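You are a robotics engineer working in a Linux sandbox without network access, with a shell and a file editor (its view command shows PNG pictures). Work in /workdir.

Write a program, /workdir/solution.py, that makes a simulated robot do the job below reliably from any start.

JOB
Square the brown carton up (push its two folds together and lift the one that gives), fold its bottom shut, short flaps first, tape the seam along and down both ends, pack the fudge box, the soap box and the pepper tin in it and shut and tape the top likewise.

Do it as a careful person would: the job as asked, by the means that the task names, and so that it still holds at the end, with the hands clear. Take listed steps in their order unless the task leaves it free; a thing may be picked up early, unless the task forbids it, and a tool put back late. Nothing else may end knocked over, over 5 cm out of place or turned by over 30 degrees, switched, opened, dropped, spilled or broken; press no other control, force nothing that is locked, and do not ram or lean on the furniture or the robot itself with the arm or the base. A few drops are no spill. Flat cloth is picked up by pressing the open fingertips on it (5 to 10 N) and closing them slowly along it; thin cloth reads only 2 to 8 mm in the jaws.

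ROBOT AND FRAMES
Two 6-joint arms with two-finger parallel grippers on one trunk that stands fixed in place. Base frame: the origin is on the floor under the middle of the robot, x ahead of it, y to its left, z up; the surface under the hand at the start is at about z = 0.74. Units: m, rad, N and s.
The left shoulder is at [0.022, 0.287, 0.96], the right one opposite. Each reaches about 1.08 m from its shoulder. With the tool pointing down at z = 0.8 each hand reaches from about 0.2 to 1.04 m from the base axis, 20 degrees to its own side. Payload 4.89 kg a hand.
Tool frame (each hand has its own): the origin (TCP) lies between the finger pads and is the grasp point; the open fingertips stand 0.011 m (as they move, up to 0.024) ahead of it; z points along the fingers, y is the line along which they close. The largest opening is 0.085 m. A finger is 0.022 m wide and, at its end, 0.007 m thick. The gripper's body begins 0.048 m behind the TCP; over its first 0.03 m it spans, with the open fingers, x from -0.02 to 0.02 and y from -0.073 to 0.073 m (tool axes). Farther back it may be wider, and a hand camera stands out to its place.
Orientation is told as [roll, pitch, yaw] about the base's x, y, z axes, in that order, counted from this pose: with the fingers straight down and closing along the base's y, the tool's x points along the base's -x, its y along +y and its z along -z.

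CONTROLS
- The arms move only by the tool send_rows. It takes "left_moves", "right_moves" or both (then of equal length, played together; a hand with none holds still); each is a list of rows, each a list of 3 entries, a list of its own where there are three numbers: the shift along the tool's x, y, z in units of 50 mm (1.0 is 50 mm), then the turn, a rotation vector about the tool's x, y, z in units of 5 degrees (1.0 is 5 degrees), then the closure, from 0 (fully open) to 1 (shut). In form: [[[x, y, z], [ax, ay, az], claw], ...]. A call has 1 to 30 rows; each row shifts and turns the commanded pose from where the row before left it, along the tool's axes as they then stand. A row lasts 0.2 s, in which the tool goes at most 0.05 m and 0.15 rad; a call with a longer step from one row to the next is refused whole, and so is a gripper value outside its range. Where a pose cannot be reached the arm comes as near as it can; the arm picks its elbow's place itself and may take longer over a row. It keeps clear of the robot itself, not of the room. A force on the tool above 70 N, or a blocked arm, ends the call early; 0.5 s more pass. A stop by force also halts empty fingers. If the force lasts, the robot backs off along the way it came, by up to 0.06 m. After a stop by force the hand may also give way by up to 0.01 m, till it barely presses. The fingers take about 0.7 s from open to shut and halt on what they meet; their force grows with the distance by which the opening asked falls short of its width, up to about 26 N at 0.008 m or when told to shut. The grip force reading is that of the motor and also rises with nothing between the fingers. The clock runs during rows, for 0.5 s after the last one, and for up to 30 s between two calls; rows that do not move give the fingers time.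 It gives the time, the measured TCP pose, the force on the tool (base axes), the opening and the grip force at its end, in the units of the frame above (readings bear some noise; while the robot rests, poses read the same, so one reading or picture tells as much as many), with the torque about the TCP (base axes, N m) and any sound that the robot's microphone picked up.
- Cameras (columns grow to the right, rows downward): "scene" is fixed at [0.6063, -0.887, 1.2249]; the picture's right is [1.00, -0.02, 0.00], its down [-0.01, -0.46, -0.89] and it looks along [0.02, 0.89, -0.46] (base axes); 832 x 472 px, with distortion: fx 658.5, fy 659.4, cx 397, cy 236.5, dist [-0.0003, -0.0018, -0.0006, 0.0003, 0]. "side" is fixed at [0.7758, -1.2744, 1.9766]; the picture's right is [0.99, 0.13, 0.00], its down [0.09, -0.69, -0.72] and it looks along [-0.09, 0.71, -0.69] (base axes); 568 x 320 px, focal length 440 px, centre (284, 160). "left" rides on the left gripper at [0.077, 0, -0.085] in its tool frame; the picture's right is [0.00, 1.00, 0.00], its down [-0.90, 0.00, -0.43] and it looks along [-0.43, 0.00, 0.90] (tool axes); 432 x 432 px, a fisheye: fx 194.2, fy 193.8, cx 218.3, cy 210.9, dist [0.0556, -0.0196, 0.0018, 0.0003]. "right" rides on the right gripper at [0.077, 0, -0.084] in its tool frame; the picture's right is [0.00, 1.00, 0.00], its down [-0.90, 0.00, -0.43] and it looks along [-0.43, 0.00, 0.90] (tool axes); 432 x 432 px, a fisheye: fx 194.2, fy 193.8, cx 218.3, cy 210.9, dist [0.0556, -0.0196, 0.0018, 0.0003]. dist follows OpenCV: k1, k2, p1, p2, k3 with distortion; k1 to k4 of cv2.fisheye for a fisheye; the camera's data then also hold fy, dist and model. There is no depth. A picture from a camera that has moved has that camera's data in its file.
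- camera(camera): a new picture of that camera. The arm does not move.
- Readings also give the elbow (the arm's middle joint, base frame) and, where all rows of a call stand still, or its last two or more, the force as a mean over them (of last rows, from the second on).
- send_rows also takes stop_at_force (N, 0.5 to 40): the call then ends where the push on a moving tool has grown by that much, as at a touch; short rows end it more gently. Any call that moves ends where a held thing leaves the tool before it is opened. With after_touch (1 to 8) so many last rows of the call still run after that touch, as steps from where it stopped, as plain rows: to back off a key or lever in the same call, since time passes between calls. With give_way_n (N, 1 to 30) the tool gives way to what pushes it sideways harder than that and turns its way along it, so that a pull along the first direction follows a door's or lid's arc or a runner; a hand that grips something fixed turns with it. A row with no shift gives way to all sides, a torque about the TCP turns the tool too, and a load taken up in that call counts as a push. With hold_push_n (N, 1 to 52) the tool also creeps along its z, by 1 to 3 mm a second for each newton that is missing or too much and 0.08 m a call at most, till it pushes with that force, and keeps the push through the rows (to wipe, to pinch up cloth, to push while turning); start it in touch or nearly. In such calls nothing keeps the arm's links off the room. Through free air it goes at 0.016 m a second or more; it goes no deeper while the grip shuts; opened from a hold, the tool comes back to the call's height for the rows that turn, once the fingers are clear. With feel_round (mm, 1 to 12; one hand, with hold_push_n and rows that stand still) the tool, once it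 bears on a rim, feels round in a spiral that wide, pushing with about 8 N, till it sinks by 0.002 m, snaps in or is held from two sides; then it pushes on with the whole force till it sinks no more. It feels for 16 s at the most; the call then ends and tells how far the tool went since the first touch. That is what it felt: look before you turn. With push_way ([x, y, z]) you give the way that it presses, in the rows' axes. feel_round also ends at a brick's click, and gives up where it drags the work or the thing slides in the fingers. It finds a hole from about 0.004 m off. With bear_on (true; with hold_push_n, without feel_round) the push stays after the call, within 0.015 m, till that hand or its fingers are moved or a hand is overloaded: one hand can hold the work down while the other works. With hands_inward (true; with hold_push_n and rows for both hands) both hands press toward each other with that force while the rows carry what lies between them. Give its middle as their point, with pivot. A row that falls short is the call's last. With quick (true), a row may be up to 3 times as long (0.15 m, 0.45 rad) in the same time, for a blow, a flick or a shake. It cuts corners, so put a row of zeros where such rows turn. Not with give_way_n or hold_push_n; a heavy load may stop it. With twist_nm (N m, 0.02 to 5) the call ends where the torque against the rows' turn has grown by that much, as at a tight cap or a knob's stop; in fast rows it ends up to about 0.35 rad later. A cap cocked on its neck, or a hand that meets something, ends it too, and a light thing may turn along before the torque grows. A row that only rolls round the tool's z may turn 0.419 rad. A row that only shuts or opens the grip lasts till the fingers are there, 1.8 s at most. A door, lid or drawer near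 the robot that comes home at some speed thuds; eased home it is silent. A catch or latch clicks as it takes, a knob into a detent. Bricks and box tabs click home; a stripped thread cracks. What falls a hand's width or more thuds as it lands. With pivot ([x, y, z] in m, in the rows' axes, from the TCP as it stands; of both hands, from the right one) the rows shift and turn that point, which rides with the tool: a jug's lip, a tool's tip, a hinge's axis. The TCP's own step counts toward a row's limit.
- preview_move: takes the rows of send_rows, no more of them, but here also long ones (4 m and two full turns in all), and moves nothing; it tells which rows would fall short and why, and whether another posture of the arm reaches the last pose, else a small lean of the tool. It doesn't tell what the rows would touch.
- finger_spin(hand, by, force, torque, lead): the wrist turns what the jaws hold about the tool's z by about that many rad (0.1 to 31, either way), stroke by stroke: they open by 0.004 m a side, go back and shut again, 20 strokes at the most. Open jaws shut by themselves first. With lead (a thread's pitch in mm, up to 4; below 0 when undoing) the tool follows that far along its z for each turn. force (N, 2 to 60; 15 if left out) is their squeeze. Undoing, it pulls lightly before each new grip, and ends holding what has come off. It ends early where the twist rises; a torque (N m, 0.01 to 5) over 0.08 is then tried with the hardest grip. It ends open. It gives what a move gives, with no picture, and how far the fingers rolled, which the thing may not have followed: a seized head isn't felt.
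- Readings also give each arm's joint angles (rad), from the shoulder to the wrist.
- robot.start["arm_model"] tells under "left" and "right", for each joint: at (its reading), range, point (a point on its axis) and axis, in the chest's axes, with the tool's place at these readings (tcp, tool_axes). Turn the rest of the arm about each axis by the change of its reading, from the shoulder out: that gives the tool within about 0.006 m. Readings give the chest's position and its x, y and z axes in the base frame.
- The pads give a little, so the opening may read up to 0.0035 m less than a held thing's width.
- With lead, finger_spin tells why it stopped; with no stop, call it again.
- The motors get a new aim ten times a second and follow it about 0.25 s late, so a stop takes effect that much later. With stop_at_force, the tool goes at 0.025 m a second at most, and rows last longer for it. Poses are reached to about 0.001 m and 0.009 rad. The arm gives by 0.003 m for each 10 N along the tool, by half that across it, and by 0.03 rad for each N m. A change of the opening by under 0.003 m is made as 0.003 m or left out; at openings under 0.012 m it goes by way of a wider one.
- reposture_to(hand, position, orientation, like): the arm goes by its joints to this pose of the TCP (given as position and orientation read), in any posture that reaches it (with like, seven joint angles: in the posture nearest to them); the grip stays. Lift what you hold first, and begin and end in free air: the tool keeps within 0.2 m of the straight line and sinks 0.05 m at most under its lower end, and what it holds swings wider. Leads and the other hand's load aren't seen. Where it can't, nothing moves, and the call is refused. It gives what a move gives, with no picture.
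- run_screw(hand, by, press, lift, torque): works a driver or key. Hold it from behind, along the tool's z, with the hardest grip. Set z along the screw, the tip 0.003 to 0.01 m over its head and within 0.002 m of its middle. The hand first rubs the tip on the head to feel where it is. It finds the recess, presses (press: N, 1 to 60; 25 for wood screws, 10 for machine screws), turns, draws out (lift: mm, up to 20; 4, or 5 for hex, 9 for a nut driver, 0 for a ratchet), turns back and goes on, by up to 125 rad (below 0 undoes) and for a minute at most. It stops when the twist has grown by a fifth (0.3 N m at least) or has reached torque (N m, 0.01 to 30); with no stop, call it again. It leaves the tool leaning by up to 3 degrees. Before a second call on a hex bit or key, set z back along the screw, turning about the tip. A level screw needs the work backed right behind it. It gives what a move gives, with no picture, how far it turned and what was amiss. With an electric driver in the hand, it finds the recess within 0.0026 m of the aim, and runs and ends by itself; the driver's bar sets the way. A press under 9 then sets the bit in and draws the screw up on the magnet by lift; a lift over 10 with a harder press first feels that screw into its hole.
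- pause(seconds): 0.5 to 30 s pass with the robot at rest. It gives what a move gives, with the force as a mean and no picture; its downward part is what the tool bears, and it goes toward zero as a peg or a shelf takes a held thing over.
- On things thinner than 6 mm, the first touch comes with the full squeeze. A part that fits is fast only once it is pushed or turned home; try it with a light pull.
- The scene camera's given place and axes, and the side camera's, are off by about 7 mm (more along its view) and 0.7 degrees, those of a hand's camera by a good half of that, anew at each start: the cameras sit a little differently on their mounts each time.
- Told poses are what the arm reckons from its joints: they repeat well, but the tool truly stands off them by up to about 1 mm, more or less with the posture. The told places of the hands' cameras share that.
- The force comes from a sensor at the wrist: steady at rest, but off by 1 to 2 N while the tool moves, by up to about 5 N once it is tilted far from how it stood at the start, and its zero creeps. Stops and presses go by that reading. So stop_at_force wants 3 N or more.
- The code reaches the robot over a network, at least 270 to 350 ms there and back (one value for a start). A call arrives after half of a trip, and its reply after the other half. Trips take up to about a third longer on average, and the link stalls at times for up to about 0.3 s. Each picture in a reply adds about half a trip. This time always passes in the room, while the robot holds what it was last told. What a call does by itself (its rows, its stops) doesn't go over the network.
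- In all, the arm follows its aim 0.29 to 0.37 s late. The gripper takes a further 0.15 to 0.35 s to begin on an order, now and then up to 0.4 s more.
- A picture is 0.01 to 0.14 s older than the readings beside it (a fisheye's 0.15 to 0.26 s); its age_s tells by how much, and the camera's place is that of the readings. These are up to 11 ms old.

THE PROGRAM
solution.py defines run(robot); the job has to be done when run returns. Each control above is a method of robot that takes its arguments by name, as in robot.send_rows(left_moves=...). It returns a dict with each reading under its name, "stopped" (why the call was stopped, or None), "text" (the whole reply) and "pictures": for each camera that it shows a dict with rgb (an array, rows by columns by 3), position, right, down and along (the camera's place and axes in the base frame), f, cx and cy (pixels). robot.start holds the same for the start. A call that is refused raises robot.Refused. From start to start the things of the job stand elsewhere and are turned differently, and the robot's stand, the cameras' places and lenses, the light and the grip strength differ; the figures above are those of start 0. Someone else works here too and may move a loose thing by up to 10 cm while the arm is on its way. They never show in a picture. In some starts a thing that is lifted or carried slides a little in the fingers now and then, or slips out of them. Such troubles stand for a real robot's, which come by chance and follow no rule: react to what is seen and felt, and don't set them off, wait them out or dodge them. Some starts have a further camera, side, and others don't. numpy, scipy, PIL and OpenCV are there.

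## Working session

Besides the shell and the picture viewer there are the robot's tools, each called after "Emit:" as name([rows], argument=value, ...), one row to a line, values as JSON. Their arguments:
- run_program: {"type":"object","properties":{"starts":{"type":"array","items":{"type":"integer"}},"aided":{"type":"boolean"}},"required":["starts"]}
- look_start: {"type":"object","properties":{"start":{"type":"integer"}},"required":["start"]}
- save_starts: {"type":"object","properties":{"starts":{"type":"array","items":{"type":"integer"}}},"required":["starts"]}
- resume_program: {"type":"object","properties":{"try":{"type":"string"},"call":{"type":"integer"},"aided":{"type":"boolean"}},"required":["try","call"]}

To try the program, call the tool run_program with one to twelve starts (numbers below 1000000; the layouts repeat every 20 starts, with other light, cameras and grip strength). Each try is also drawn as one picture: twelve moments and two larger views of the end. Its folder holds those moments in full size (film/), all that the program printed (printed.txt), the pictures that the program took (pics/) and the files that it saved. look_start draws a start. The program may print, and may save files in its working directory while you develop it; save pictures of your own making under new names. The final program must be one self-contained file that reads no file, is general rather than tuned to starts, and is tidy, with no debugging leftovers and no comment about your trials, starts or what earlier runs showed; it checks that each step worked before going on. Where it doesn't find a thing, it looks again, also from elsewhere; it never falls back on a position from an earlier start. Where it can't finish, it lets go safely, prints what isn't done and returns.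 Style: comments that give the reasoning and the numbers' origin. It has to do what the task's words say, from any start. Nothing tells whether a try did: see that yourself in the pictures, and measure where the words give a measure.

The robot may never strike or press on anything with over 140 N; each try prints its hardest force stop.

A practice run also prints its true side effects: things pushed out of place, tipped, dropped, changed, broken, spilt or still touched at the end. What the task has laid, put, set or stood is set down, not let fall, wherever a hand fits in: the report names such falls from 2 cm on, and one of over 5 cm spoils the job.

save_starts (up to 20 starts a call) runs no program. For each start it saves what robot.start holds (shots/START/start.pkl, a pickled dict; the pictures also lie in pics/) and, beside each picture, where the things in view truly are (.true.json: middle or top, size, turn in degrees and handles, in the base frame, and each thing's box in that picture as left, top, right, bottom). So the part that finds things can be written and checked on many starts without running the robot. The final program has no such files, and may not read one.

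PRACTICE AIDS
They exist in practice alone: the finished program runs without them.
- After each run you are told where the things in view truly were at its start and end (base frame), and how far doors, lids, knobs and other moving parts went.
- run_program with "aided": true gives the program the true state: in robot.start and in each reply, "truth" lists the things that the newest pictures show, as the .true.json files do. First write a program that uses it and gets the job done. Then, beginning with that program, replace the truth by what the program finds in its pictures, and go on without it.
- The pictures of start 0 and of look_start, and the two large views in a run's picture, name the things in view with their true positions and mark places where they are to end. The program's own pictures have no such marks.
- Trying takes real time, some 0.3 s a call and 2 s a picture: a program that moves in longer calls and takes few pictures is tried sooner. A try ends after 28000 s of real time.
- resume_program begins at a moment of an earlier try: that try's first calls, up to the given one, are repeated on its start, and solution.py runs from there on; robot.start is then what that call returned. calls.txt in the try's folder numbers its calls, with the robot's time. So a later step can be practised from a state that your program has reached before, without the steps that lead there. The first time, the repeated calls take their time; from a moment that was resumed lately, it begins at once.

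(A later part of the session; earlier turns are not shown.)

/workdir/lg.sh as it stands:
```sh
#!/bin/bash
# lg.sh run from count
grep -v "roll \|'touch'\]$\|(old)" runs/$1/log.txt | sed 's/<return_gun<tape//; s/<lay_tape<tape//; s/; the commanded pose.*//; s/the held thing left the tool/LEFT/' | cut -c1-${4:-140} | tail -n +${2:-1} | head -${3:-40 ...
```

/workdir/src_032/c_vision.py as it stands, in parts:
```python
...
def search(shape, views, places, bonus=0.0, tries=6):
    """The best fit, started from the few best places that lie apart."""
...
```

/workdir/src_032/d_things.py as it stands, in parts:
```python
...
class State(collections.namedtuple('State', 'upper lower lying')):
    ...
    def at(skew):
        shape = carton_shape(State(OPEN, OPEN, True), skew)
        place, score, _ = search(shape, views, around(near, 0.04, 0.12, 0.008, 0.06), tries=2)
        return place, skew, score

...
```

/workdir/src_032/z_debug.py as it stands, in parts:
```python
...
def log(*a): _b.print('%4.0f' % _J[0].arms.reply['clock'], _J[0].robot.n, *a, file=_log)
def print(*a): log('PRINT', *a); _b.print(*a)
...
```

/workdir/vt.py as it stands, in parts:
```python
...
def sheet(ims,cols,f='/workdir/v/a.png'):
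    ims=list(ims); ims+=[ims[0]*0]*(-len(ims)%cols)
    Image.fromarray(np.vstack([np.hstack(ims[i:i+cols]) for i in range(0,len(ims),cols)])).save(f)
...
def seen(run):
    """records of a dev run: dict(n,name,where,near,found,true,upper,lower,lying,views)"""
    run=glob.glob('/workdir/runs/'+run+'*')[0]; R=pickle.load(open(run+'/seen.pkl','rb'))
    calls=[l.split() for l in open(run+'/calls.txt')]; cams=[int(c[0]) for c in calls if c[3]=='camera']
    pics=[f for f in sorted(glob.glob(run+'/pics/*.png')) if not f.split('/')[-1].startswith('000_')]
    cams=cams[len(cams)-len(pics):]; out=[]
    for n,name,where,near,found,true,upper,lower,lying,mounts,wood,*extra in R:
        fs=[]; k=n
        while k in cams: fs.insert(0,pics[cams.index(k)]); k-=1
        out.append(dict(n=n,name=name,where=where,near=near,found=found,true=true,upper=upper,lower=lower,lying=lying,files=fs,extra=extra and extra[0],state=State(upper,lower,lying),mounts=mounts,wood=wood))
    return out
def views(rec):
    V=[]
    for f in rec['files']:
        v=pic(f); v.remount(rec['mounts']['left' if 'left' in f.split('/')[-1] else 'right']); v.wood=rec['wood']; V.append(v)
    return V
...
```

```bash
cd /workdir && ls runs | grep 032 | tr '\n' ' '; echo; ./lg.sh 032_start110 4 22 170; echo ------; ./lg.sh 032_start112 1 200 170 | awk '$2>=118' | head -50
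```

```text
032_start100 032_start109 032_start110 032_start112 032_start114 032_start115 032_start116 032_start118 032_start119 032_start5 032_start6 032_start7 
  21 15   survey [0 -3 0.5] [-2 1 -0.4] [-1 -0 57.0] [-6 1 1.2] [-1 0 -0.4] [0.6  0.63 0.64 0.66 0.66 0.61 0.62 0.66 0.32 0.38 0.73 0.64] depth 0.44
  21 15 >> square_up
  38 19 slide_flat<square_up flat 0.46/153 True  moved [-0 3 -0.6] err [-0 -0 -0.1]
  43 23 square_up flat 0.58/80 True  moved [3 -0 0.1] err [2 -1 0.0]
  98 43 skew -25 0.32 moved [10 -47 0.2] err [-9 -46 0.3] Bw151 lw29 rw29
  98 43 PRINT square up, try 1: the carton has not come up
 107 46 >> square_up
 112 50 slide_flat<square_up flat 0.25/150 False  moved [-64 63 -0.0] err [-5 64 0.0]
 118 54 slide_flat<square_up flat 0.24/183 False  moved [131 -35 0.6] err [191 -33 0.7]
 124 58 slide_flat<square_up flat 0.25/152 False  moved [-65 63 -0.0] err [-5 64 0.0]
 131 62 slide_flat<square_up flat 0.28/141 False  moved [-256 -39 -0.1] err [-197 -38 -0.0]
 138 66 slide_flat<square_up flat 0.22/155 False  moved [-63 62 1.2] err [-3 63 1.3]
 145 70 slide_flat<square_up flat 0.27/141 False  moved [-255 -39 0.0] err [-195 -38 0.1]
 153 74 slide_flat<square_up flat 0.25/147 False  moved [125 -36 -0.3] err [185 -35 -0.3]
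 159 78 slide_flat<square_up flat 0.21/204 False  moved [94 121 0.1] err [154 122 0.1]
 166 82 slide_flat<square_up flat 0.22/155 False  moved [-63 61 1.0] err [-4 63 1.0]
 173 86 slide_flat<square_up flat 0.22/204 False  moved [97 125 -2.0] err [157 127 -1.9]
 173 86 PRINT square up, try 2: the flat carton is not found
 182 89 >> square_up
 188 93 slide_flat<square_up flat 0.22/154 False  moved [-63 62 1.1] err [-3 63 1.1]
 194 97 slide_flat<square_up flat 0.22/183 False  moved [132 -35 0.4] err [191 -34 0.5]
 202 101 slide_flat<square_up flat 0.22/155 False  moved [-63 62 1.1] err [-3 63 1.2]
------
 279 119 >> take_gun
 286 122 spy_gun<take_gun<tape gun 0.58/48 True  moved [-3 -12 24.5] err [-1 3 -0.5]
 290 125 spy_gun<take_gun<tape gun 0.62/58 True  moved [-0 -3 1.4] err [-1 0 0.9]
 299 130 grip_gun<take_gun<tape gun 0.45/52 True  moved [-1 1 -0.4] err [-2 1 0.5]
 314 136 check_gun<take_gun<tape slip 0.61/42 [-3.5  1.4  0. ] true dz dx [ 1.  1. -1.]
 325 143 check_gun<tape slip 0.61/44 [-3.2  1.3  0.2] true dz dx [ 1.  0. -1.]
 330 146 check_gun<land slip 0.63/42 [-2.7  1.   0.5] true dz dx [ 1.  0. -1.]
 344 155   ! move_roller ['heard: snap, thud', 'stopped in row 3 (right hand): LEFT
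 346 155 PRINT tape, try 1: what the hand held has left it
 346 155 >> put_gun_back
 369 167 >> tape
 374 171 find_carton<tape carton 0.12/125 moved [-19 7 -4.3] err [44 -78 31.3] Bbf53 Bw92 fbf53 lw88 rbf95 rw88
 378 175 find_carton<tape carton 0.28/160 moved [8 91 -24.2] err [16 6 11.4] Bbf53 Bw92 fbf53 lw88 rbf95 rw88
 384 179 find_carton<tape carton 0.12/127 moved [-23 9 -4.0] err [39 -79 31.6] Bbf53 Bw92 fbf53 lw88 rbf95 rw88
 389 183 find_carton<tape carton 0.54/162 moved [-9 95 -35.7] err [0 -1 -0.0] Bbf53 Bw92 fbf53 lw88 rbf95 rw88
 401 187 find_carton<tape carton 0.53/142 moved [1 -2 -0.7] err [2 -3 -0.7] Bbf53 Bw92 fbf53 lw88 rbf95 rw88
 415 196 tape carton 0.43/109 moved [1 -0 0.1] err [2 -3 -0.6] Bw92 lw88 rbf95 rw88
 415 196 >> take_gun
 424 199 spy_gun<take_gun<tape gun 0.62/64 True  moved [154 -71 -86.9] err [-204 -96 10.0]
 424 199 PRINT take gun, try 1: a place is out of reach
 435 202 >> take_gun
 441 205 spy_gun<take_gun<tape gun 0.64/64 True  moved [154 -71 -87.0] err [-203 -95 9.9]
 441 205 PRINT take gun, try 2: a place is out of reach
 452 208 >> take_gun
 458 211 spy_gun<take_gun<tape gun 0.61/64 True  moved [154 -71 -87.0] err [-203 -96 9.9]
 458 211 PRINT take gun, try 3: a place is out of reach
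 469 214 >> take_gun
 475 217 spy_gun<take_gun<tape gun 0.64/64 True  moved [154 -71 -87.0] err [-204 -96 9.9]
 475 217 PRINT take gun, try 4: a place is out of reach
 485 220 >> take_gun
 492 223 spy_gun<take_gun<tape gun 0.64/64 True  moved [154 -71 -87.0] err [-203 -96 9.9]
 492 223 PRINT take gun, try 5: a place is out of reach
 502 226 >> take_gun
 508 229 spy_gun<take_gun<tape gun 0.64/64 True  moved [154 -71 -87.0] err [-203 -95 9.9]
 508 229 PRINT take gun, try 6: a place is out of reach
 519 232 PRINT tape, try 2: a place is out of reach
 521 234   ! free_hands ['stopped in row 3 (left hand): LEFT
 526 236 >> tape
 531 240 find_carton<tape carton 0.51/141 moved [-5 -0 -0.4] err [2 -2 -0.9] Bbf53 Bw92 fbf53 lw88 rbf95 rw88
 546 250 tape carton 0.43/111 moved [-0 -0 0.4] err [1 -3 -0.6] Bw92 lw88 rbf94 rw88
 546 250 >> take_gun
 556 253 spy_gun<take_gun<tape gun 0.63/64 True  moved [154 -71 -87.0] err [-203 -96 9.9]
 556 253 PRINT take gun, try 1: a place is out of reach
 567 256 >> take_gun
 573 259 spy_gun<take_gun<tape gun 0.62/64 True  moved [154 -71 -87.1] err [-203 -96 9.8]
 573 259 PRINT take gun, try 2: a place is out of reach
 584 262 >> take_gun
 590 265 spy_gun<take_gun<tape gun 0.64/64 True  moved [154 -71 -87.0] err [-203 -95 9.9]
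 590 265 PRINT take gun, try 3: a place is out of reach
 600 268 >> take_gun
```

View /workdir/runs/032_start110/film.png

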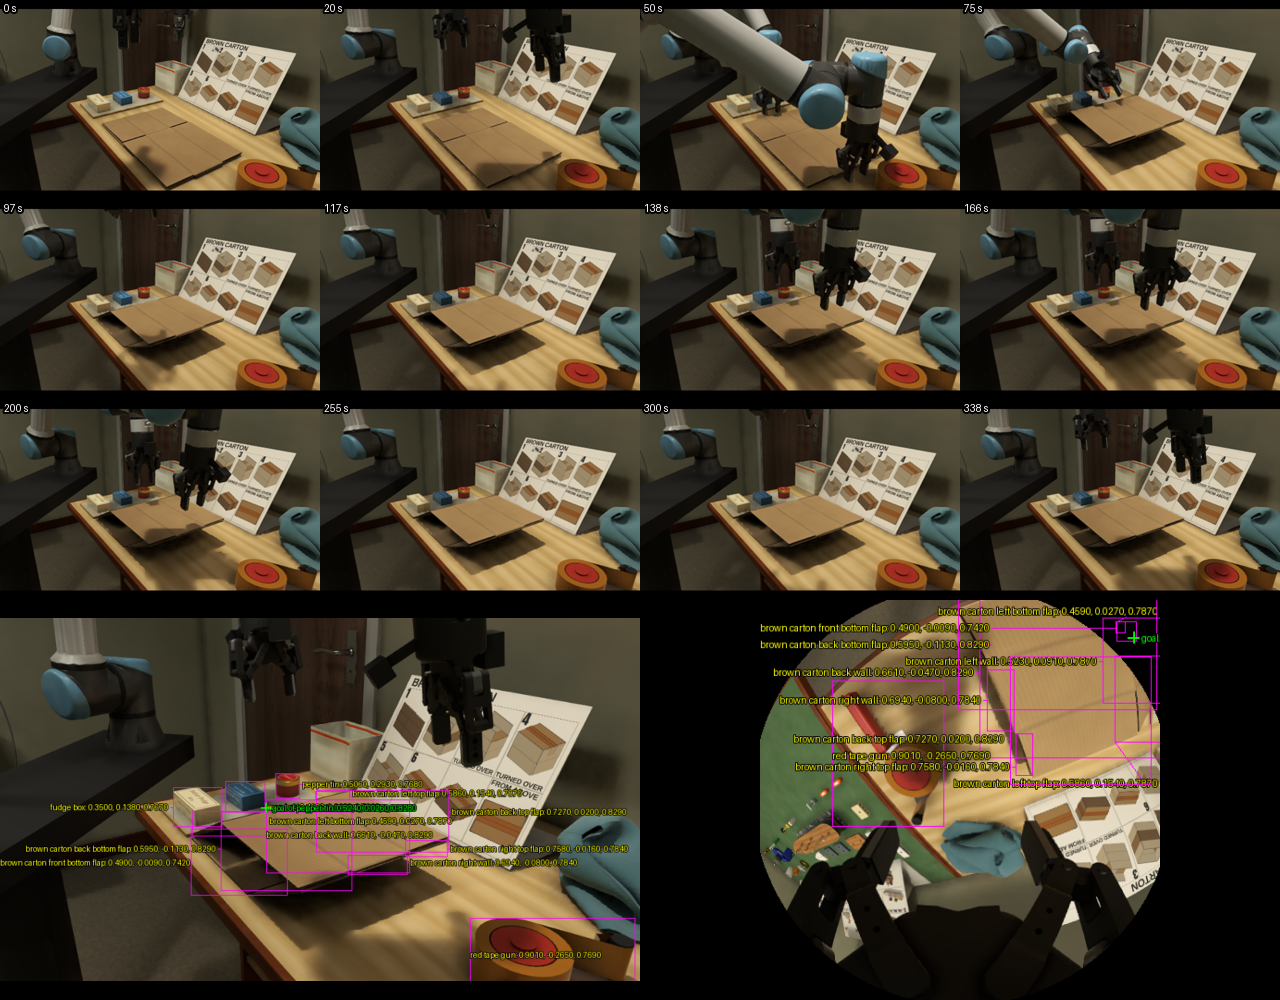

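```bash
cd /workdir && ./lg.sh 032_start7 1 400 170 | grep -n "return gun, try 1" ; ./lg.sh 032_start7 1 400 150 | grep -B12 -A7 "return gun, try 1"; echo -----; awk '/>> tape/{c++} c==2' runs/032_start119/log.txt | grep -v "(old)" | cut -c1-130 | awk 'NR<12 || /slip|PRINT|!/ || /n5[0-9]/' | head -42; cat > t32.py <<'E'
from vt import *
ims=[]
for run,ns in (('032_start112',(183,199)),):
  for r in seen(run):
    if r['n'] in ns:
        for v in views(r): ims.append(np.array(v.picture['rgb']))
R=[r for r in seen('032_start7') if r['name']=='gun' and r['n']>480][:3]
for r in R: ims.append(np.array(views(r)[0].picture['rgb'])); print(r['n'],r['found'])
sheet(ims[:6],3)
E
python3 t32.py
```

```text
88: 982 464 PRINT return gun, try 1: what the hand held has left it
 830 383 grip_gun<take_gun<tape gun 0.74/50 True  moved [-3 -1 1.1] err [-2 -3 1.7]
 845 389 check_gun<take_gun<tape slip 0.70/42 [-1.   0.5 -2.2] true dz dx [ 1. -0. -1.]
 850 392 check_gun<tape slip 0.65/44 [-2.5  0.3 -2.1] true dz dx [ 1. -0. -0.]
 855 395 check_gun<land slip 0.69/44 [-1.9  0.2 -1.8] true dz dx [ 1. -1. -1.]
 858 398   ! move_roller<roll ['heard: snap, rip']
 873 407 check_gun<land slip 0.61/42 [-2.2  0.3 -1.5] true dz dx [ 0. -0. -0.]
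 938 441 check_gun<land slip 0.58/44 [ 5.  -1.1  0.6] true dz dx [ 1. -0. -0.]
 950 450   ! move_roller<roll ['heard: snap, rip']
 956 453   ! move_roller<roll ['heard: snap']
 957 453 >> put_gun_back
 975 462 check_gun<put_gun_back<spy_gun<return_gu slip 0.68/44 [-1.2  1.  -0.8] true dz dx [ 0.  1. -0.]
 979 464   ! put_gun_back<spy_gun ['stopped in row 15 (right hand): LEFT
 982 464 PRINT return gun, try 1: what the hand held has left it
 982 464 >> put_gun_back
1000 473 spy_gun gun 0.38/57 False  moved [36 -119 -1.2] err [-82 -58 -79.7]
1008 476 spy_gun gun 0.37/64 False  moved [-58 -99 -2.6] err [-81 37 -81.0]
1016 479 spy_gun gun 0.37/57 False  moved [35 -118 -1.3] err [-81 -58 -79.8]
1024 482 spy_gun gun 0.38/64 False  moved [-47 -99 -2.3] err [-79 27 -80.8]
1032 485 spy_gun gun 0.29/49 False  moved [-19 -52 72.2] err [-27 9 -6.3]
1040 488 spy_gun gun 0.38/64 False  moved [-38 -99 -2.6] err [-77 18 -81.0]
-----
 867 396 >> tape
 874 400 find_carton<tape carton 0.57/109 moved [1 -1 0.3] err [-0 -2 -0.1] Btf51 ftf51
 891 412 tape carton 0.37/93 moved [0 0 0.1] err [-0 -2 -0.0] 
 891 412 >> take_gun
 900 415 spy_gun<take_gun<tape gun 0.63/58 True  moved [-0 0 0.1] err [-1 -1 0.4]
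 908 420 grip_gun<take_gun<tape gun 0.47/50 True  moved [-1 1 -0.6] err [-2 -0 -0.2]
 924 426 check_gun<take_gun<tape slip 0.58/44 [-0.5 -0.6  0.7] true dz dx [ 2. -0. -1.]
 928 427    roll 190 4 n-10 at [190.  -0.   4.] F [-1.1  0.8  3. ] FL [ 1. -0. 17.] 0
 929 429 check_gun<tape slip 0.55/44 [-1.3 -0.4  0.8] true dz dx [ 1. -0. -0.]
 933 430    roll 143 -12 n-10 at [143.  -0. -11.] F [-0.9  1.3  2.4] FL [ 1. -0. 17.] 0
 934 432 check_gun<land<lay_tape<tape slip 0.58/44 [-0.5 -0.6  1. ] true dz dx [ 1. -1. -0.]
 939 436   ! move_roller<roll<lay_tape<tape ['heard: snap, rip']
 955 445 check_gun<land<lay_tape<tape slip 0.58/44 [-0.6 -0.8  1.3] true dz dx [ 1. -0. -0.]
 999 464    roll -121 55 n54 at [-116.   -1.   63.] F [0.5 1.1 9.1] FL [-0. -0. -1.] 1
1015 474    roll -143 44 n58 at [-142.   -0.   44.] F [0.1 2.5 1.8] FL [-2.  0. 16.] 0
1017 475    roll -143 42 n58 at [-142.   -0.   42.] F [-0.7  1.9  2.6] FL [-2.  0. 16.] 0
1018 477 check_gun<land<lay_tape<tape slip 0.52/48 [ 2.6 -2.9  2.8] true dz dx [ 1. -1. -0.]
1020 478    roll -137 46 n58 at [-137.   -1.   46.] F [-0.3  2.5  1.3] FL [-2.  0. 16.] 0
1022 479    roll -134 46 n58 at [-136.   -1.   45.] F [-2.9  2.3  1.7] FL [-1.  0. 16.] 0
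1023 480    roll -132 46 n58 at [-135.   -0.   43.] F [-4.6  1.9  1.9] FL [-1.  0. 16.] 1
1024 481    roll -131 46 n58 at [-135.   -1.   43.] F [-5.6  2.6  2. ] FL [-1.  0. 16.] 0
1026 482    roll -130 29 n58 at [-135.   -0.   25.] F [-6.7  2.   3.1] FL [-1.  0. 16.] 1
1028 483    roll -130 9 n58 at [-135.   -1.    6.] F [-5.3  1.8  1.9] FL [-1.  1. 16.] 1
1028 484   ! move_roller<roll<lay_tape<tape ['heard: snap, rip']
1030 484    roll -129 -8 n58 at [-134.   -1.  -13.] F [-6.1  2.4  2.2] FL [-1.  0. 16.] 1
1032 485    roll -128 -8 n50 at [-132.   -0.  -12.] F [-5.   2.9  0.7] FL [-1. -0. 16.] 0
1041 491 PRINT tape, try 1: the roller is caught
1047 495   ! move_roller<leave_seam<put_gun_back<free ['heard: snap']
1059 500 check_gun<put_gun_back<free_hands slip 0.55/46 [ 1.4 -0.4  2.5] true dz dx [ 2.  1. -0.]
1071 504   ! put_gun_back<free_hands ['touch']
482 [ 0.978 -0.474  0.755]
485 [ 0.964 -0.422 -1.087]
488 [ 0.985 -0.468  0.75 ]
```

View /workdir/v/a.png

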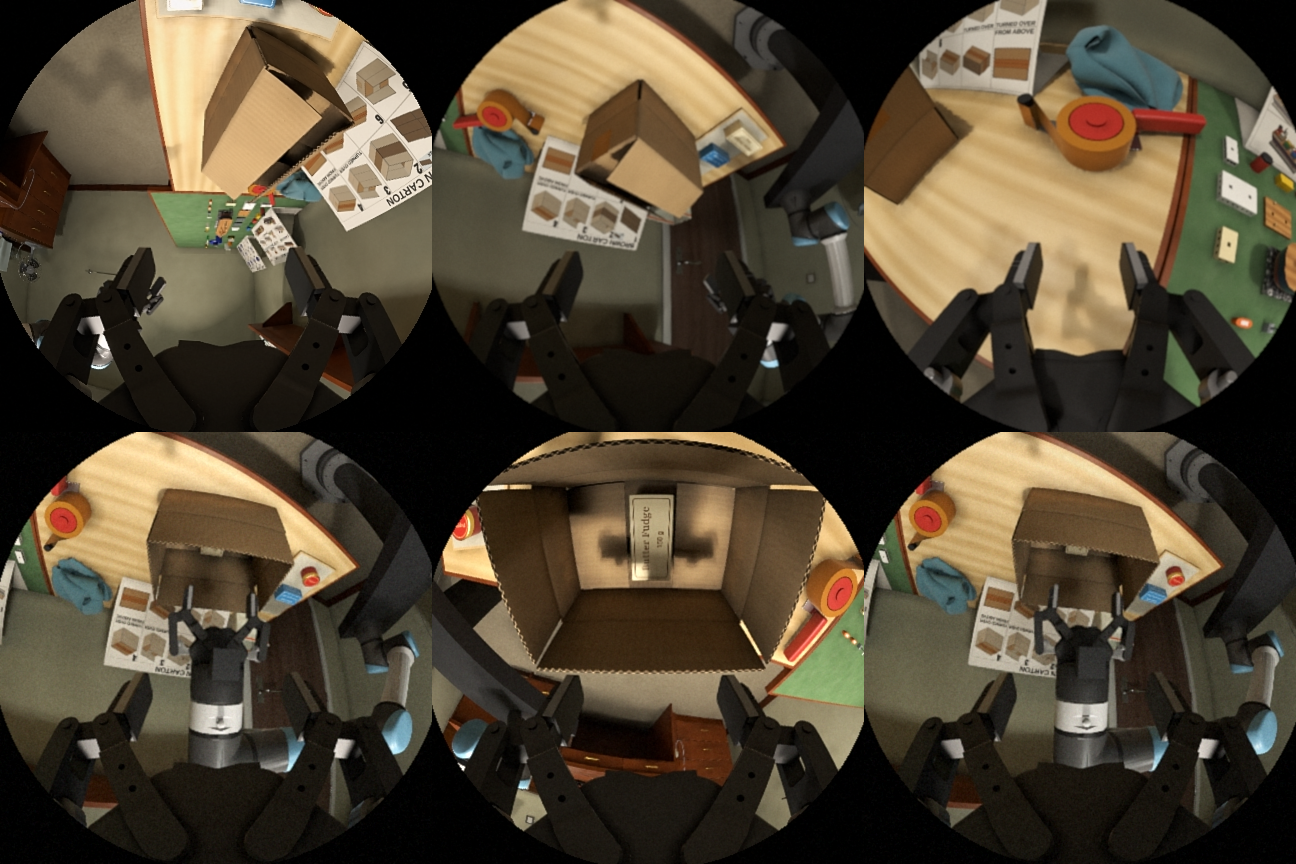

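```bash
cd /workdir && ls runs/032_start7/pics/*.png | wc -l; grep -c camera runs/032_start7/calls.txt; ls runs/032_start7/pics/*.png | sed 's/.*\///' | sed -n '1,6p;$p' | tr '\n' ' '; ls runs/032_start7/film | tr '\n' ' '; python3 - <<'E'
from PIL import Image
import glob
fs=sorted(glob.glob('/workdir/runs/032_start7/film/*.png'))
a=Image.open(fs[-1]); b=Image.open(sorted(glob.glob('/workdir/runs/032_start112/film/*.png'))[-1])
w,h=a.size; im=Image.new('RGB',(2*w,h)); im.paste(a,(0,0)); im.paste(b,(w,0)); im.resize((1300,int(h*650/w))).save('/workdir/v/a.png')
E
```

```text
272
268
000_left.png 000_right.png 000_scene.png 000_side.png 002_left.png 003_right.png 998_right.png 00_0s.png 01_61s.png 02_132s.png 03_209s.png 04_333s.png 05_517s.png 06_803s.png 07_991s.png 08_1224s.png 09_1509s.png 10_1970s.png 11_2382s.png 
```

View /workdir/v/a.png

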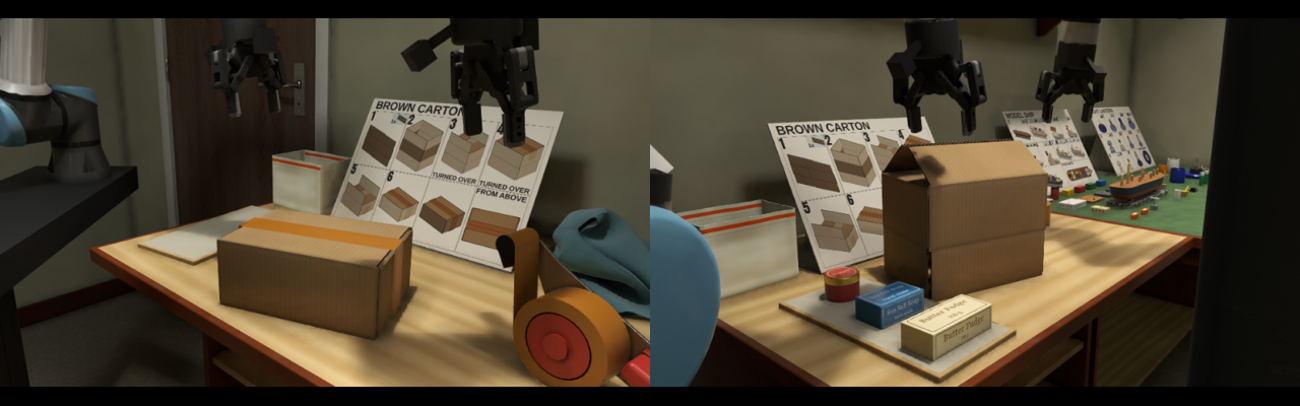

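```bash
cd /workdir && sed -i "s|pics=\[f for f in sorted(glob.glob(run+'/pics/\*.png')) if|pics=[f for f in sorted(glob.glob(run+'/pics/*.png'),key=lambda f:int(f.split('/')[-1].split('_')[0])) if|" vt.py; for r in 100 114 115 116 118 119; do echo "== $r"; ./lg.sh 032_start$r 1 500 125 | grep -B3 -A0 "PRINT \(pack\|stand\)" | grep -v "^--"; done; awk '$2>=484 && $2<=496' runs/032_start119/log.txt | cut -c1-120;  grep -B3 "roller is caught" runs/032_start119/log.txt | tail -9 | cut -c1-120
```

```text
== 100
 472 220 find_carton<carry<turn_over carton 0.45/39 moved [-0 2 1.3] err [1 0 0.8] 
 484 225   ! carry<turn_over ['stopped in row 6 (left hand): LEFT
 510 234 expect<turn_over carton 0.37/101 moved [6 54 0.8] err [6 40 -0.4] Btf3
 510 234 PRINT stand on, try 1: the carton has not turned over
== 114
 708 330 >> pack pepper tin
 718 334 find_carton<pack carton 0.48/138 moved [1 -2 0.4] err [1 -1 -0.9] 
 726 338 pick<pack pepper tin [0.7] True 0.009 moved [-1 -5 0.0] err [0 -3 42.5]
 734 341 PRINT pack, try 1: the pepper tin is not in the jaws
== 115
 635 299 pick<pack fudge box [0.7] True 0.009 moved [1 -1 0.1] err [0 2 -0.4]
 653 308 find_carton<pack carton 0.54/70 moved [-0 1 -0.5] err [1 0 -0.7] rbf92
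 653 308 check_goods<pack slip 0.37/64 [ 1.6  0.7 -1.2] true dz dx [ 1.  0. -1.]
 653 308 PRINT pack, try 1: what the hand holds is not seen in it
== 116
 562 264 find_carton<pack carton 0.56/141 moved [1 -0 0.1] err [-2 -1 0.2] 
 569 268 pick<pack fudge box [0.71] True 0.009 moved [10 -3 0.0] err [3 1 0.3]
 578 272   ! pick<pack ['stopped in row 4 (left hand): LEFT
 579 272 PRINT pack, try 1: what the hand held has left it
 696 329 find_carton<pack carton 0.53/144 moved [0 1 -0.5] err [-2 -0 -0.4] 
 704 333 pick<pack pepper tin [0.72] True 0.009 moved [-2 7 0.0] err [0 0 48.1]
 714 338   ! pick<pack ['heard: thud', 'stopped in row 7 (left hand): LEFT
 716 338 PRINT pack, try 1: what the hand held has left it
 723 341 >> pack pepper tin
 728 345 find_carton<pack carton 0.52/142 moved [-0 0 0.1] err [-2 0 -0.3] 
 737 349 pick<pack pepper tin [0.74] True 0.009 moved [-3 -2 0.0] err [1 1 -8.9]
 742 351 PRINT pack, try 2: the hand has come down on the pepper tin
== 118
 617 283 find_carton<pack carton 0.58/138 moved [0 0 -0.1] err [0 1 -0.5] 
 624 287 pick<pack soap box [0.74] True 0.009 moved [-2 1 0.4] err [1 0 -0.0]
 637 293   ! pack ['heard: thud', 'stopped in row 6 (left hand): LEFT
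 639 293 PRINT pack, try 1: what the hand held has left it
 661 307 pick<pack soap box [0.61] True 0.0 moved [-8 -2 0.3] err [8 2 -0.7]
 678 316 find_carton<pack carton 0.49/69 moved [4 -1 -0.2] err [4 0 -0.6] 
 678 316 check_goods<pack slip 0.44/59 [-8.4 10.2 -3.9] true dz dx [-8.  4. -1.]
 688 318 PRINT pack, try 2: the soap box has not come to stand
 732 338 pick<pack soap box [0.55] True 0.0 moved [2 -2 -3.7] err [5 2 -1.9]
 750 347 find_carton<pack carton 0.49/69 moved [2 0 -1.2] err [2 1 -1.7] 
 750 347 check_goods<pack slip 0.51/59 [-9.7  2.5 10.2] true dz dx [-8.  2. -0.]
 750 347 PRINT pack, try 3: the soap box has turned in the fingers
 828 381 >> pack pepper tin
 838 385 find_carton<pack carton 0.50/142 moved [-0 -1 -0.1] err [-0 0 -0.5] 
 846 389 pick<pack pepper tin [0.71] True 0.009 moved [0 1 0.0] err [0 0 42.9]
 854 392 PRINT pack, try 1: the pepper tin is not in the jaws
== 119
 703 327 >> pack pepper tin
 714 331 find_carton<pack carton 0.51/141 moved [1 3 -0.9] err [1 0 -0.9] 
 722 335 pick<pack pepper tin [0.73] True 0.009 moved [-1 1 0.0] err [1 -1 62.8]
 727 337 PRINT pack, try 1: the hand has come down on the pepper tin
1028 484   ! move_roller<roll<lay_tape<tape ['heard: snap, rip']
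1030 484    roll -129 -8 n58 at [-134.   -1.  -13.] F [-6.1  2.4  2.2] FL [-1.  0. 16.] 1
1032 485    roll -128 -8 n50 at [-132.   -0.  -12.] F [-5.   2.9  0.7] FL [-1. -0. 16.] 0
1034 486    roll -126 -8 n47 at [-132.   -0.  -12.] F [-5.9  1.9  0.7] FL [-1.  1. 16.] 0
1035 487    roll -125 -9 n44 at [-131.   -1.  -11.] F [-9.2  0.9  3. ] FL [ 0.  0. 16.] 0
1036 488    roll -126 -9 n41 at [-132.   -1.  -10.] F [-10.7   2.2   4.7] FL [ 1. -0. 16.] 0
1038 489    roll -129 -9 n38 at [-135.   -1.  -10.] F [-10.5   1.6   5.2] FL [ 0. -0. 16.] 0
1039 490    roll -132 -9 n35 at [-138.   -0.   -9.] F [-10.8   1.4   7.7] FL [ 1. -0. 16.] 0
1041 491    roll -134 -9 n32 at [-140.   -0.   -8.] F [-12.2   1.3   9.2] FL [ 1.  0. 15.] 0
1041 491 PRINT tape, try 1: the roller is caught
1041 491 >> put_gun_back
1043 492    roll -160 -9 n32 at [-159.   -1.  -10.] F [-0.9  2.8  2. ] FL [ 0. -0. 16.] 0
1047 495   ! move_roller<leave_seam<put_gun_back<free ['heard: snap']
1465 711    roll -127 -9 n41 at [-133.   -1.  -15.] F [-10.9   3.1   5.6] FL [ 1.  1. 16.] 0
1467 712    roll -130 -9 n38 at [-136.   -0.  -14.] F [-10.9   2.1   7.2] FL [ 1.  1. 15.] 0
1468 713    roll -132 -9 n35 at [-139.   -0.  -14.] F [-11.6   1.7   7.6] FL [ 1.  1. 15.] 0
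1468 713 PRINT tape, try 3: the roller is caught
--
1484 719    roll 190 110 n-10 at [191.   3. 106.] F [-1.3  1.3  1.7] FL [ 0. -0. -0.] 0
1486 722 check_gun<put_gun_back<free_hands slip 0.52/46 [0.3 0.  2.3] true dz dx [-0.  1.  0.]
1500 726   ! put_gun_back<free_hands ['touch']
1516 732 FAILED Trouble('the roller is caught') 
```

```bash
cd /workdir && cat src/d_things.py
```

```text
# ---------------------------------------------------------------- the things
# Sizes are measured in the pictures and by touch. A thing's x axis is its long one.

# The least score at which a thing counts as found. Right fits score 0.45 to 0.7.
SURE, SURE_FLAT = 0.4, 0.35

# The table's place is its near left corner: x along the near edge, y towards the wall.
TABLE_RIM = Shape([([0, 0, 0], [0.92, 0, 0]), ([0, 0, 0], [0, 0.42, 0]),
                   ([0.925, 0, 0], [0.925, 0.3, 0])], piece=0.04)

# The flat carton's place is its middle. Its upper layer rises from the left fold to the slots,
# 0.17 m along. Brown card on a wooden top makes faint edges.
def along_flat(y):
    corners = [(-0.2045, y, 0.0075), (-0.035, y, 0.0135), (0.2045, y, 0.0135)]
    return list(zip(corners, corners[1:]))


FLAT = Shape(along_flat(0.135) + along_flat(-0.135)
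             + [([x, -0.135, z], [x, 0.135, z]) for x, z in ((-0.2045, 0.0075), (0.2045, 0.0135))],
             [([-0.035, s * 0.055, 0.013], [-0.035, s * 0.134, 0.013]) for s in (-1, 1)] * 2
             + along_flat(0.049) + along_flat(-0.049), faint=0.05)

# The tape gun lies on its side, x from the handle to the nose.
GUN = Shape(ring(rectangle(0.125, 0.019, 0.044, -0.0865, -0.0165)) * 2 + ring(circle(0.037, 0.054, 0.038, 0.01))
            + ring(circle(0.053, 0.053, 0.038, 0.01)) + ring(circle(0.012, 0.054, 0.1415, -0.0495)[::2]))
GUN_RED = np.vstack([grid(np.arange(-0.14, -0.03, 0.015), [-0.0165], [0.044]), circle(0.025, 0.054, 0.038, 0.01)[::2]])

BOARD = 0.009       # the thickness of the board that the goods stand on
# For each of the goods: its colour, its size, and the size of the frame that is printed on its lid.
GOODS = {'pepper tin': ('red', (0.055, 0.055, 0.039), (0.045, 0.045)),
         'soap box': ('blue', (0.085, 0.054, 0.034), (0.077, 0.044)),
         'fudge box': ('cream', (0.12, 0.055, 0.036), (0.108, 0.0457))}


def find_table(views):
    places = grid(np.arange(0.05, 0.5, 0.012), np.arange(-0.2, 0.5, 0.012), rad(np.arange(-105, 11, 2)))
    # The top is brighter than its dark rim and the floor beside it.
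    near, left = np.arange(0.03, 0.9, 0.1), np.arange(0.03, 0.4, 0.06)
    sides = [np.vstack([grid(near, [d], [0]), grid([d], left, [0]), grid([0.925 - d], left[:3], [0])])
             for d in (0.015, -0.025)]
    brighter = 0
    for view in views:
        inner, outer = (view.pixels(to_base(places[:, None], points)) for points in sides)
        step = sample(view.soft, inner)[..., 0] - sample(view.soft, outer)[..., 0]
        brighter += ((step > 0.2) * sample(view.clear, inner)).mean(1) / len(views)
    likely = np.argsort(-brighter)[:3000]
    return search(TABLE_RIM, views, places[likely], brighter[likely], tries=10)


def wood_tint(views, table):
    tints = [view.tints(to_base(table, grid(np.arange(0.3, 0.7, 0.01), np.arange(0.02, 0.3, 0.01), [0])))
             for view in views]
    return np.median(np.vstack([tint[clear] for tint, clear in tints]), 0)


def free_depth(views, table):
    """How far from its near edge the middle of the table is free of the leaflet behind."""
    depths = np.arange(0.22, 0.5, 0.005)
    first = []
    for x in (0.4, 0.47, 0.54, 0.61):
        pale = share('pale', views, [moved(table, x, y) for y in depths], grid(span(0.03, 0.01), [0, 0.01], [0]))
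        first.append(depths[np.argmax(np.r_[pale[:-1] > 0.6, True])])
    return min(first)


def find_flat(views, places):
    brown = share('brown', views, places, grid(span(0.18, 0.09), span(0.11, 0.11), [0.008]))
    likely = brown > brown.max() - 0.15
    return search(FLAT, views, places[likely], 0.3 * brown[likely])


def find_gun(views, spots):
    """spots are places where its red hub may be."""
    spots = spots[np.argsort(-share('red', views, spots, circle(0.025, 0.054)[::2]))[:150]]
    places = np.array([moved((x, y, yaw), -0.038, -0.01) for x, y, _ in spots for yaw in span(np.pi, 0.06)])
    red = share('red', views, places, GUN_RED)
    likely = np.argsort(-red)[:800]
    return search(GUN, views, places[likely], 0.5 * red[likely])


def goods_shape(name, foot, close):
    """The printed frame is only told from the lid's rim at under 0.28 m."""
    _, (length, width, height), frame = GOODS[name]
    if name == 'pepper tin':
        rim, line = (ring(circle(size / 2, foot + height)) for size in (width, frame[0]))
        return Shape(rim, line * close)
    top, bottom = rectangle(length, width, foot + height), rectangle(length, width, foot)
    sides = [[a, b, d, c] for (a, b), (c, d) in zip(ring(top), ring(bottom))]
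    return Shape(ring(top) * 2 + ring(bottom) + list(zip(top, bottom)), ring(rectangle(*frame, foot + height)) * 2 * close,
                 [top] + sides, piece=0.02)


def find_goods(name, views, spots):
    """spots are (x, y, height of its foot) where its middle may be. Gives its place, score and foot."""
    colour, (length, _, height), _ = GOODS[name]
    top = np.vstack([circle(radius, height)[::2] for radius in (0.01, 0.021)])
    strip = grid(span(length / 4, length / 12), span(0.008, 0.008), [height])
    yaws = [0] if name == 'pepper tin' else np.arange(0, np.pi, 0.09)
    found = []
    for foot in np.unique(spots[:, 2]):
        here = spots[spots[:, 2] == foot] * [1, 1, 0]
        # Glare whitens a top in some views, so the colour only narrows the search.
        like = share(colour, views, here, top + foot * Z)
        if like.max() > 0.25:
            likely = like >= 0.6 * like.max()
            places = (here[likely, None] + np.outer(yaws, Z)).reshape(-1, 3)
            # In shade the fudge has the board's colour, and only its print tells it from the gap beside it.
            bonus = 0.3 * np.repeat(like[likely], len(yaws)) + 0.5 * printed(views, places, strip + foot * Z)
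            likely = np.argsort(-bonus)[:6000]
            shape = goods_shape(name, foot, bool(views[0].eye[2] - TABLE - foot < 0.28))
            place, score, _ = search(shape, views, places[likely], bonus[likely])
            bonus = 0.3 * share(colour, views, place, top + foot * Z) + 0.5 * printed(views, place, strip + foot * Z)
            found.append((score + bonus, place, score, foot))
    return max(found, key=lambda f: f[0])[1:] if found else (spots[0] * [1, 1, 0], 0, 0)


BOARD_HALF = np.array([0.08, 0.165])


def find_board(views, near):
    places = around(near, 0.06, 0.5, 0.008, 0.06)
    pale = share('pale', views, places, grid([-0.07, 0.07], span(0.15, 0.05), [BOARD]))
    return search(Shape(ring(rectangle(*2 * BOARD_HALF, BOARD))), views, places, 0.5 * pale, tries=3)


# The squared carton's place is the middle of its walls. Half sizes, over the 3.5 mm card:
HALF_LENGTH, HALF_WIDTH, HALF_HEIGHT = 0.1235, 0.0885, 0.0525
FLAP = 0.0855
# For each pair of flaps: how far its hinges are from the middle, sideways and upwards.
SHORT_HINGE, LONG_HINGE = (0.1218, 0.0465), (0.0868, 0.0505)
# The flaps' angles in degrees (short ones, long ones) at one end of the carton.
OPEN, SHORTS_IN, AJAR, SHUT = (0, 0), (90, 0), (90, 52), (90, 90)


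class State(collections.namedtuple('State', 'upper lower lying')):
    """The flaps at the carton's two ends. When it lies, its upper end faces -y."""

    @property
    def level(self):
        """The height of its middle."""
        return HALF_WIDTH if self.lying else {OPEN: LONG_HINGE[1] + FLAP, SHUT: HALF_HEIGHT + 0.001}[self.lower]

    @property
    def top(self):
        return self.level + (HALF_WIDTH if self.lying else LONG_HINGE[1] + FLAP * np.cos(rad(self.upper[1])))

    def turned(self):
        """After a quarter turn that brings its near side to the top."""
        return State(self.upper, self.lower, False) if self.lying else State(self.lower, self.upper, True)


def carton_shape(state, skew=0.0):
    """With skew (degrees), the short walls of a lying carton lean to -x."""
    faces, edges = [], []
    for out, along, half, across, (aside, height), which in ((EX, EY, HALF_LENGTH, HALF_WIDTH, SHORT_HINGE, 0),
                                                             (EY, EX, HALF_WIDTH, HALF_LENGTH, LONG_HINGE, 1)):
        for s in (-1, 1):
            wall = [s * half * out + a * across * along + b * height * Z
                    for a, b in ((-1, -1), (1, -1), (1, 1), (-1, 1))]
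            faces.append(wall)
            edges += [wall[1:3], wall[::3]] * which
            for up, end in ((1, state.upper), (-1, state.lower)):
                reach = FLAP * lean(-s * out, end[which]) * [1, 1, up]
                a, b = (s * aside * out + t * (across - 0.004) * along + up * height * Z for t in (-1, 1))
                faces.append([a, b, b + reach, a + reach])
                edges += [(a + reach, b + reach)] * (end != SHUT) + [(a, b)] * (end[which] > 0)
                edges += [(a, a + reach), (b, b + reach)] * which * (end != SHUT)
    frame = np.array([EX, lean(-EX, skew), -EY] if state.lying else [EX, EY, Z])
    middle = state.level * np.cos(rad(skew)) * Z
    return Shape(np.array(edges) @ frame + middle, faces=np.array(faces) @ frame + middle, piece=0.03)


def find_carton(state, views, near, reach):
    return search(carton_shape(state), views, around(near, reach, min(0.6, 3 * reach), 0.008, 0.06))


def find_skew(views, near):
    """The place of the carton just squared up, its skew in degrees and the score."""
    def at(skew):
        shape = carton_shape(State(OPEN, OPEN, True), skew)
        place, score, _ = search(shape, views, around(near, 0.04, 0.12, 0.008, 0.06), tries=2)
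        return place, skew, score

    return max(map(at, [*range(-40, -10, 5), *range(-10, 9, 2)]), key=lambda found: found[2])


def taped_shares(views, place, level):
    """How much of the seam, and of 45 mm down each end, stands out from the card to both sides."""
    seam = grid(span(0.112, 0.008), [0], [level + HALF_HEIGHT])
    legs = [grid([s * HALF_LENGTH], [0], level + HALF_HEIGHT - np.arange(0.01, 0.046, 0.005)) for s in (-1, 1)]
    for points, normal in zip([seam] + legs, (Z, -EX, EX)):
        facing = [unit(to_own(place, view.eye) - points.mean(0)) @ normal for view in views]
        if max(facing) < 0.2:
            continue        # no camera gets round that end; the roller has felt its way along it
        view = views[np.argmax(facing)]
        colour = sample(view.soft, view.pixels(to_base(place, points[:, None] + np.outer([-0.045, 0.045, -0.006, 0.006], EY))))
        # In the light the tape has less blue than the card, and in shade more red.
        marks = np.array([colour[..., 0] - colour[..., 2], colour[..., 0]])
        yield ((marks[..., 2:].min(-1) - marks[..., :2].mean(-1)).max(0) > 0.12).mean()
```

```bash
cd /workdir && python3 - <<'E'
import glob,re
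for f in sorted(glob.glob('runs/03[12]*/log.txt')):
    L=open(f).read().split('\n'); out=[]; zero=None; cur=None
    for i,l in enumerate(L):
        m=re.search(r'roll (\S+) (\S+) n(\S+) at \[(.*?)\] F \[(.*?)\]',l)
        if m:
            x,z,n=map(int,m.groups()[:3]); at=list(map(float,m[4].split())); F=list(map(float,m[5].split()))
            if n==58 and x==-143: zero=F
            if n<=50 and x<-120 and z<0 and x>-150:
                if n==50: cur=[]; out.append(cur)
                cur.append('%d:%.1f/%.1f%s'%(n,zero[0]-F[0],F[2]-zero[2],'*' if 'snap' in L[i-1] else '')+(' z%d'%at[2] if n==50 else ''))
    for c in out[:3]: print(f.split('/')[1][4:],' '.join(c))
E
```

```text
start17 50:5.5/-1.4 z-11 47:5.6/-1.7 44:7.1/-0.1*
start17 50:5.8/-1.6 z-11 47:6.5/0.1 44:7.2/-0.8*
start100 50:5.5/0.1 z-12 47:5.0/0.5 44:5.2/-0.5*
start100 50:4.4/-1.0 z-13 44:-0.6/-1.1
start109 50:4.6/-1.3 z-13 47:6.0/-0.3 44:6.7/0.3*
start109 50:5.3/-1.5 z-12 47:5.2/-1.3 44:7.8/-0.2*
start114 50:5.3/-0.2 z-12 47:4.5/-1.1 44:5.0/-1.7* 44:0.0/-0.5
start115 50:5.9/-0.7 z-11 47:5.3/-1.4 44:6.6/-0.9*
start115 50:4.9/-0.3 z-12 47:5.6/0.1 44:7.6/0.5*
start116 50:5.0/-0.3 z-10 47:6.8/-0.1 44:5.9/-0.4*
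start116 50:5.7/-1.1 z-12 47:6.4/-0.5 44:5.6/-1.4*
start118 50:4.5/-0.8 z-10 47:6.6/-0.7 44:5.6/-1.1*
start118 50:4.6/-0.6 z-10 47:6.2/0.0 44:6.9/0.4*
start119 50:6.0/-2.2 z-12 47:6.1/-0.9 44:4.9/-1.5 41:9.4/1.5*
start119 50:4.3/-1.9 z-12 47:5.2/-1.9 44:8.5/0.4 41:10.0/2.1 38:9.8/2.6 35:10.1/5.1 32:11.5/6.6
start119 50:5.8/-1.1 z-16 47:5.4/-1.1 44:8.5/0.6 41:10.9/2.8 38:12.2/4.9 35:11.8/5.8 32:14.2/8.3
start5 50:4.1/-0.8 z-11 47:5.4/0.2 44:7.2/0.1*
start5 50:4.8/-0.6 z-12 44:-0.5/-0.2
start6 50:5.3/-1.0 z-11 47:5.7/-0.6 44:6.7/-0.6*
start6 50:5.7/-1.0 z-11 47:5.5/-0.6 44:7.5/0.9*
start7 50:5.7/0.1 z-10 44:-0.4/-0.5
start7 50:4.4/-0.7 z-12 44:-0.6/-0.6
```

```bash
cd /workdir && for r in 114:341 118:392 119:337 116:351; do ./lg.sh 032_start${r%:*} 1 500 125 | awk -v n=${r#*:} '$2>n' | grep -m1 "pick<pack"; done; ./lg.sh 032_start118 1 500 125 | awk '$2>=293 && $2<=381' | grep -v find_carton; cat > t33.py <<'E'
from vt import *
ims=[]
for run,ns in (('032_start118',(307,316,338,347)),('032_start114',(338,)),('032_start119',(335,))):
  for r in seen(run):
    if r['n'] in ns and r['name']!='carton':
        v=views(r)[0]; ims.append(np.array(v.picture['rgb']))
sheet(ims[:6],3)
E
python3 t33.py
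```

```text
 757 352 pick<pack pepper tin [0.68] True 0.009 moved [50 76 0.0] err [-2 -5 10.5]
 876 403 pick<pack pepper tin [0.53] True 0.009 moved [46 34 0.0] err [-1 -0 12.9]
 749 348 pick<pack pepper tin [0.71] True 0.009 moved [-45 -30 0.0] err [1 0 56.8]
 764 362 pick<pack pepper tin [0.74] True 0.009 moved [16 -65 0.0] err [1 1 -5.9]
 637 293   ! pack ['heard: thud', 'stopped in row 6 (left hand): LEFT
 639 293 PRINT pack, try 1: what the hand held has left it
 645 296 >> pack soap box
 657 304 pick<pack soap box [0.69] True 0.009 moved [-79 -3 -19.0] err [0 0 -1.0]
 661 307 pick<pack soap box [0.61] True 0.0 moved [-8 -2 0.3] err [8 2 -0.7]
 678 316 check_goods<pack slip 0.44/59 [-8.4 10.2 -3.9] true dz dx [-8.  4. -1.]
 688 318 PRINT pack, try 2: the soap box has not come to stand
 717 327 >> pack soap box
 729 335 pick<pack soap box [0.61] True 0.0 moved [-13 1 3.5] err [8 -0 1.8]
 732 338 pick<pack soap box [0.55] True 0.0 moved [2 -2 -3.7] err [5 2 -1.9]
 750 347 check_goods<pack slip 0.51/59 [-9.7  2.5 10.2] true dz dx [-8.  2. -0.]
 750 347 PRINT pack, try 3: the soap box has turned in the fingers
 779 356 >> pack soap box
 791 364 pick<pack soap box [0.61] True 0.0 moved [-10 -2 -0.5] err [7 1 -1.4]
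 808 373 check_goods<pack slip 0.67/59 [-7.   3.2  6.4] true dz dx [-6.  5.  0.]
 828 381 pack soap box [0.78] True 0.04 moved [1 1 -0.3] err [0 0 -0.0]
 828 381 >> pack pepper tin
```

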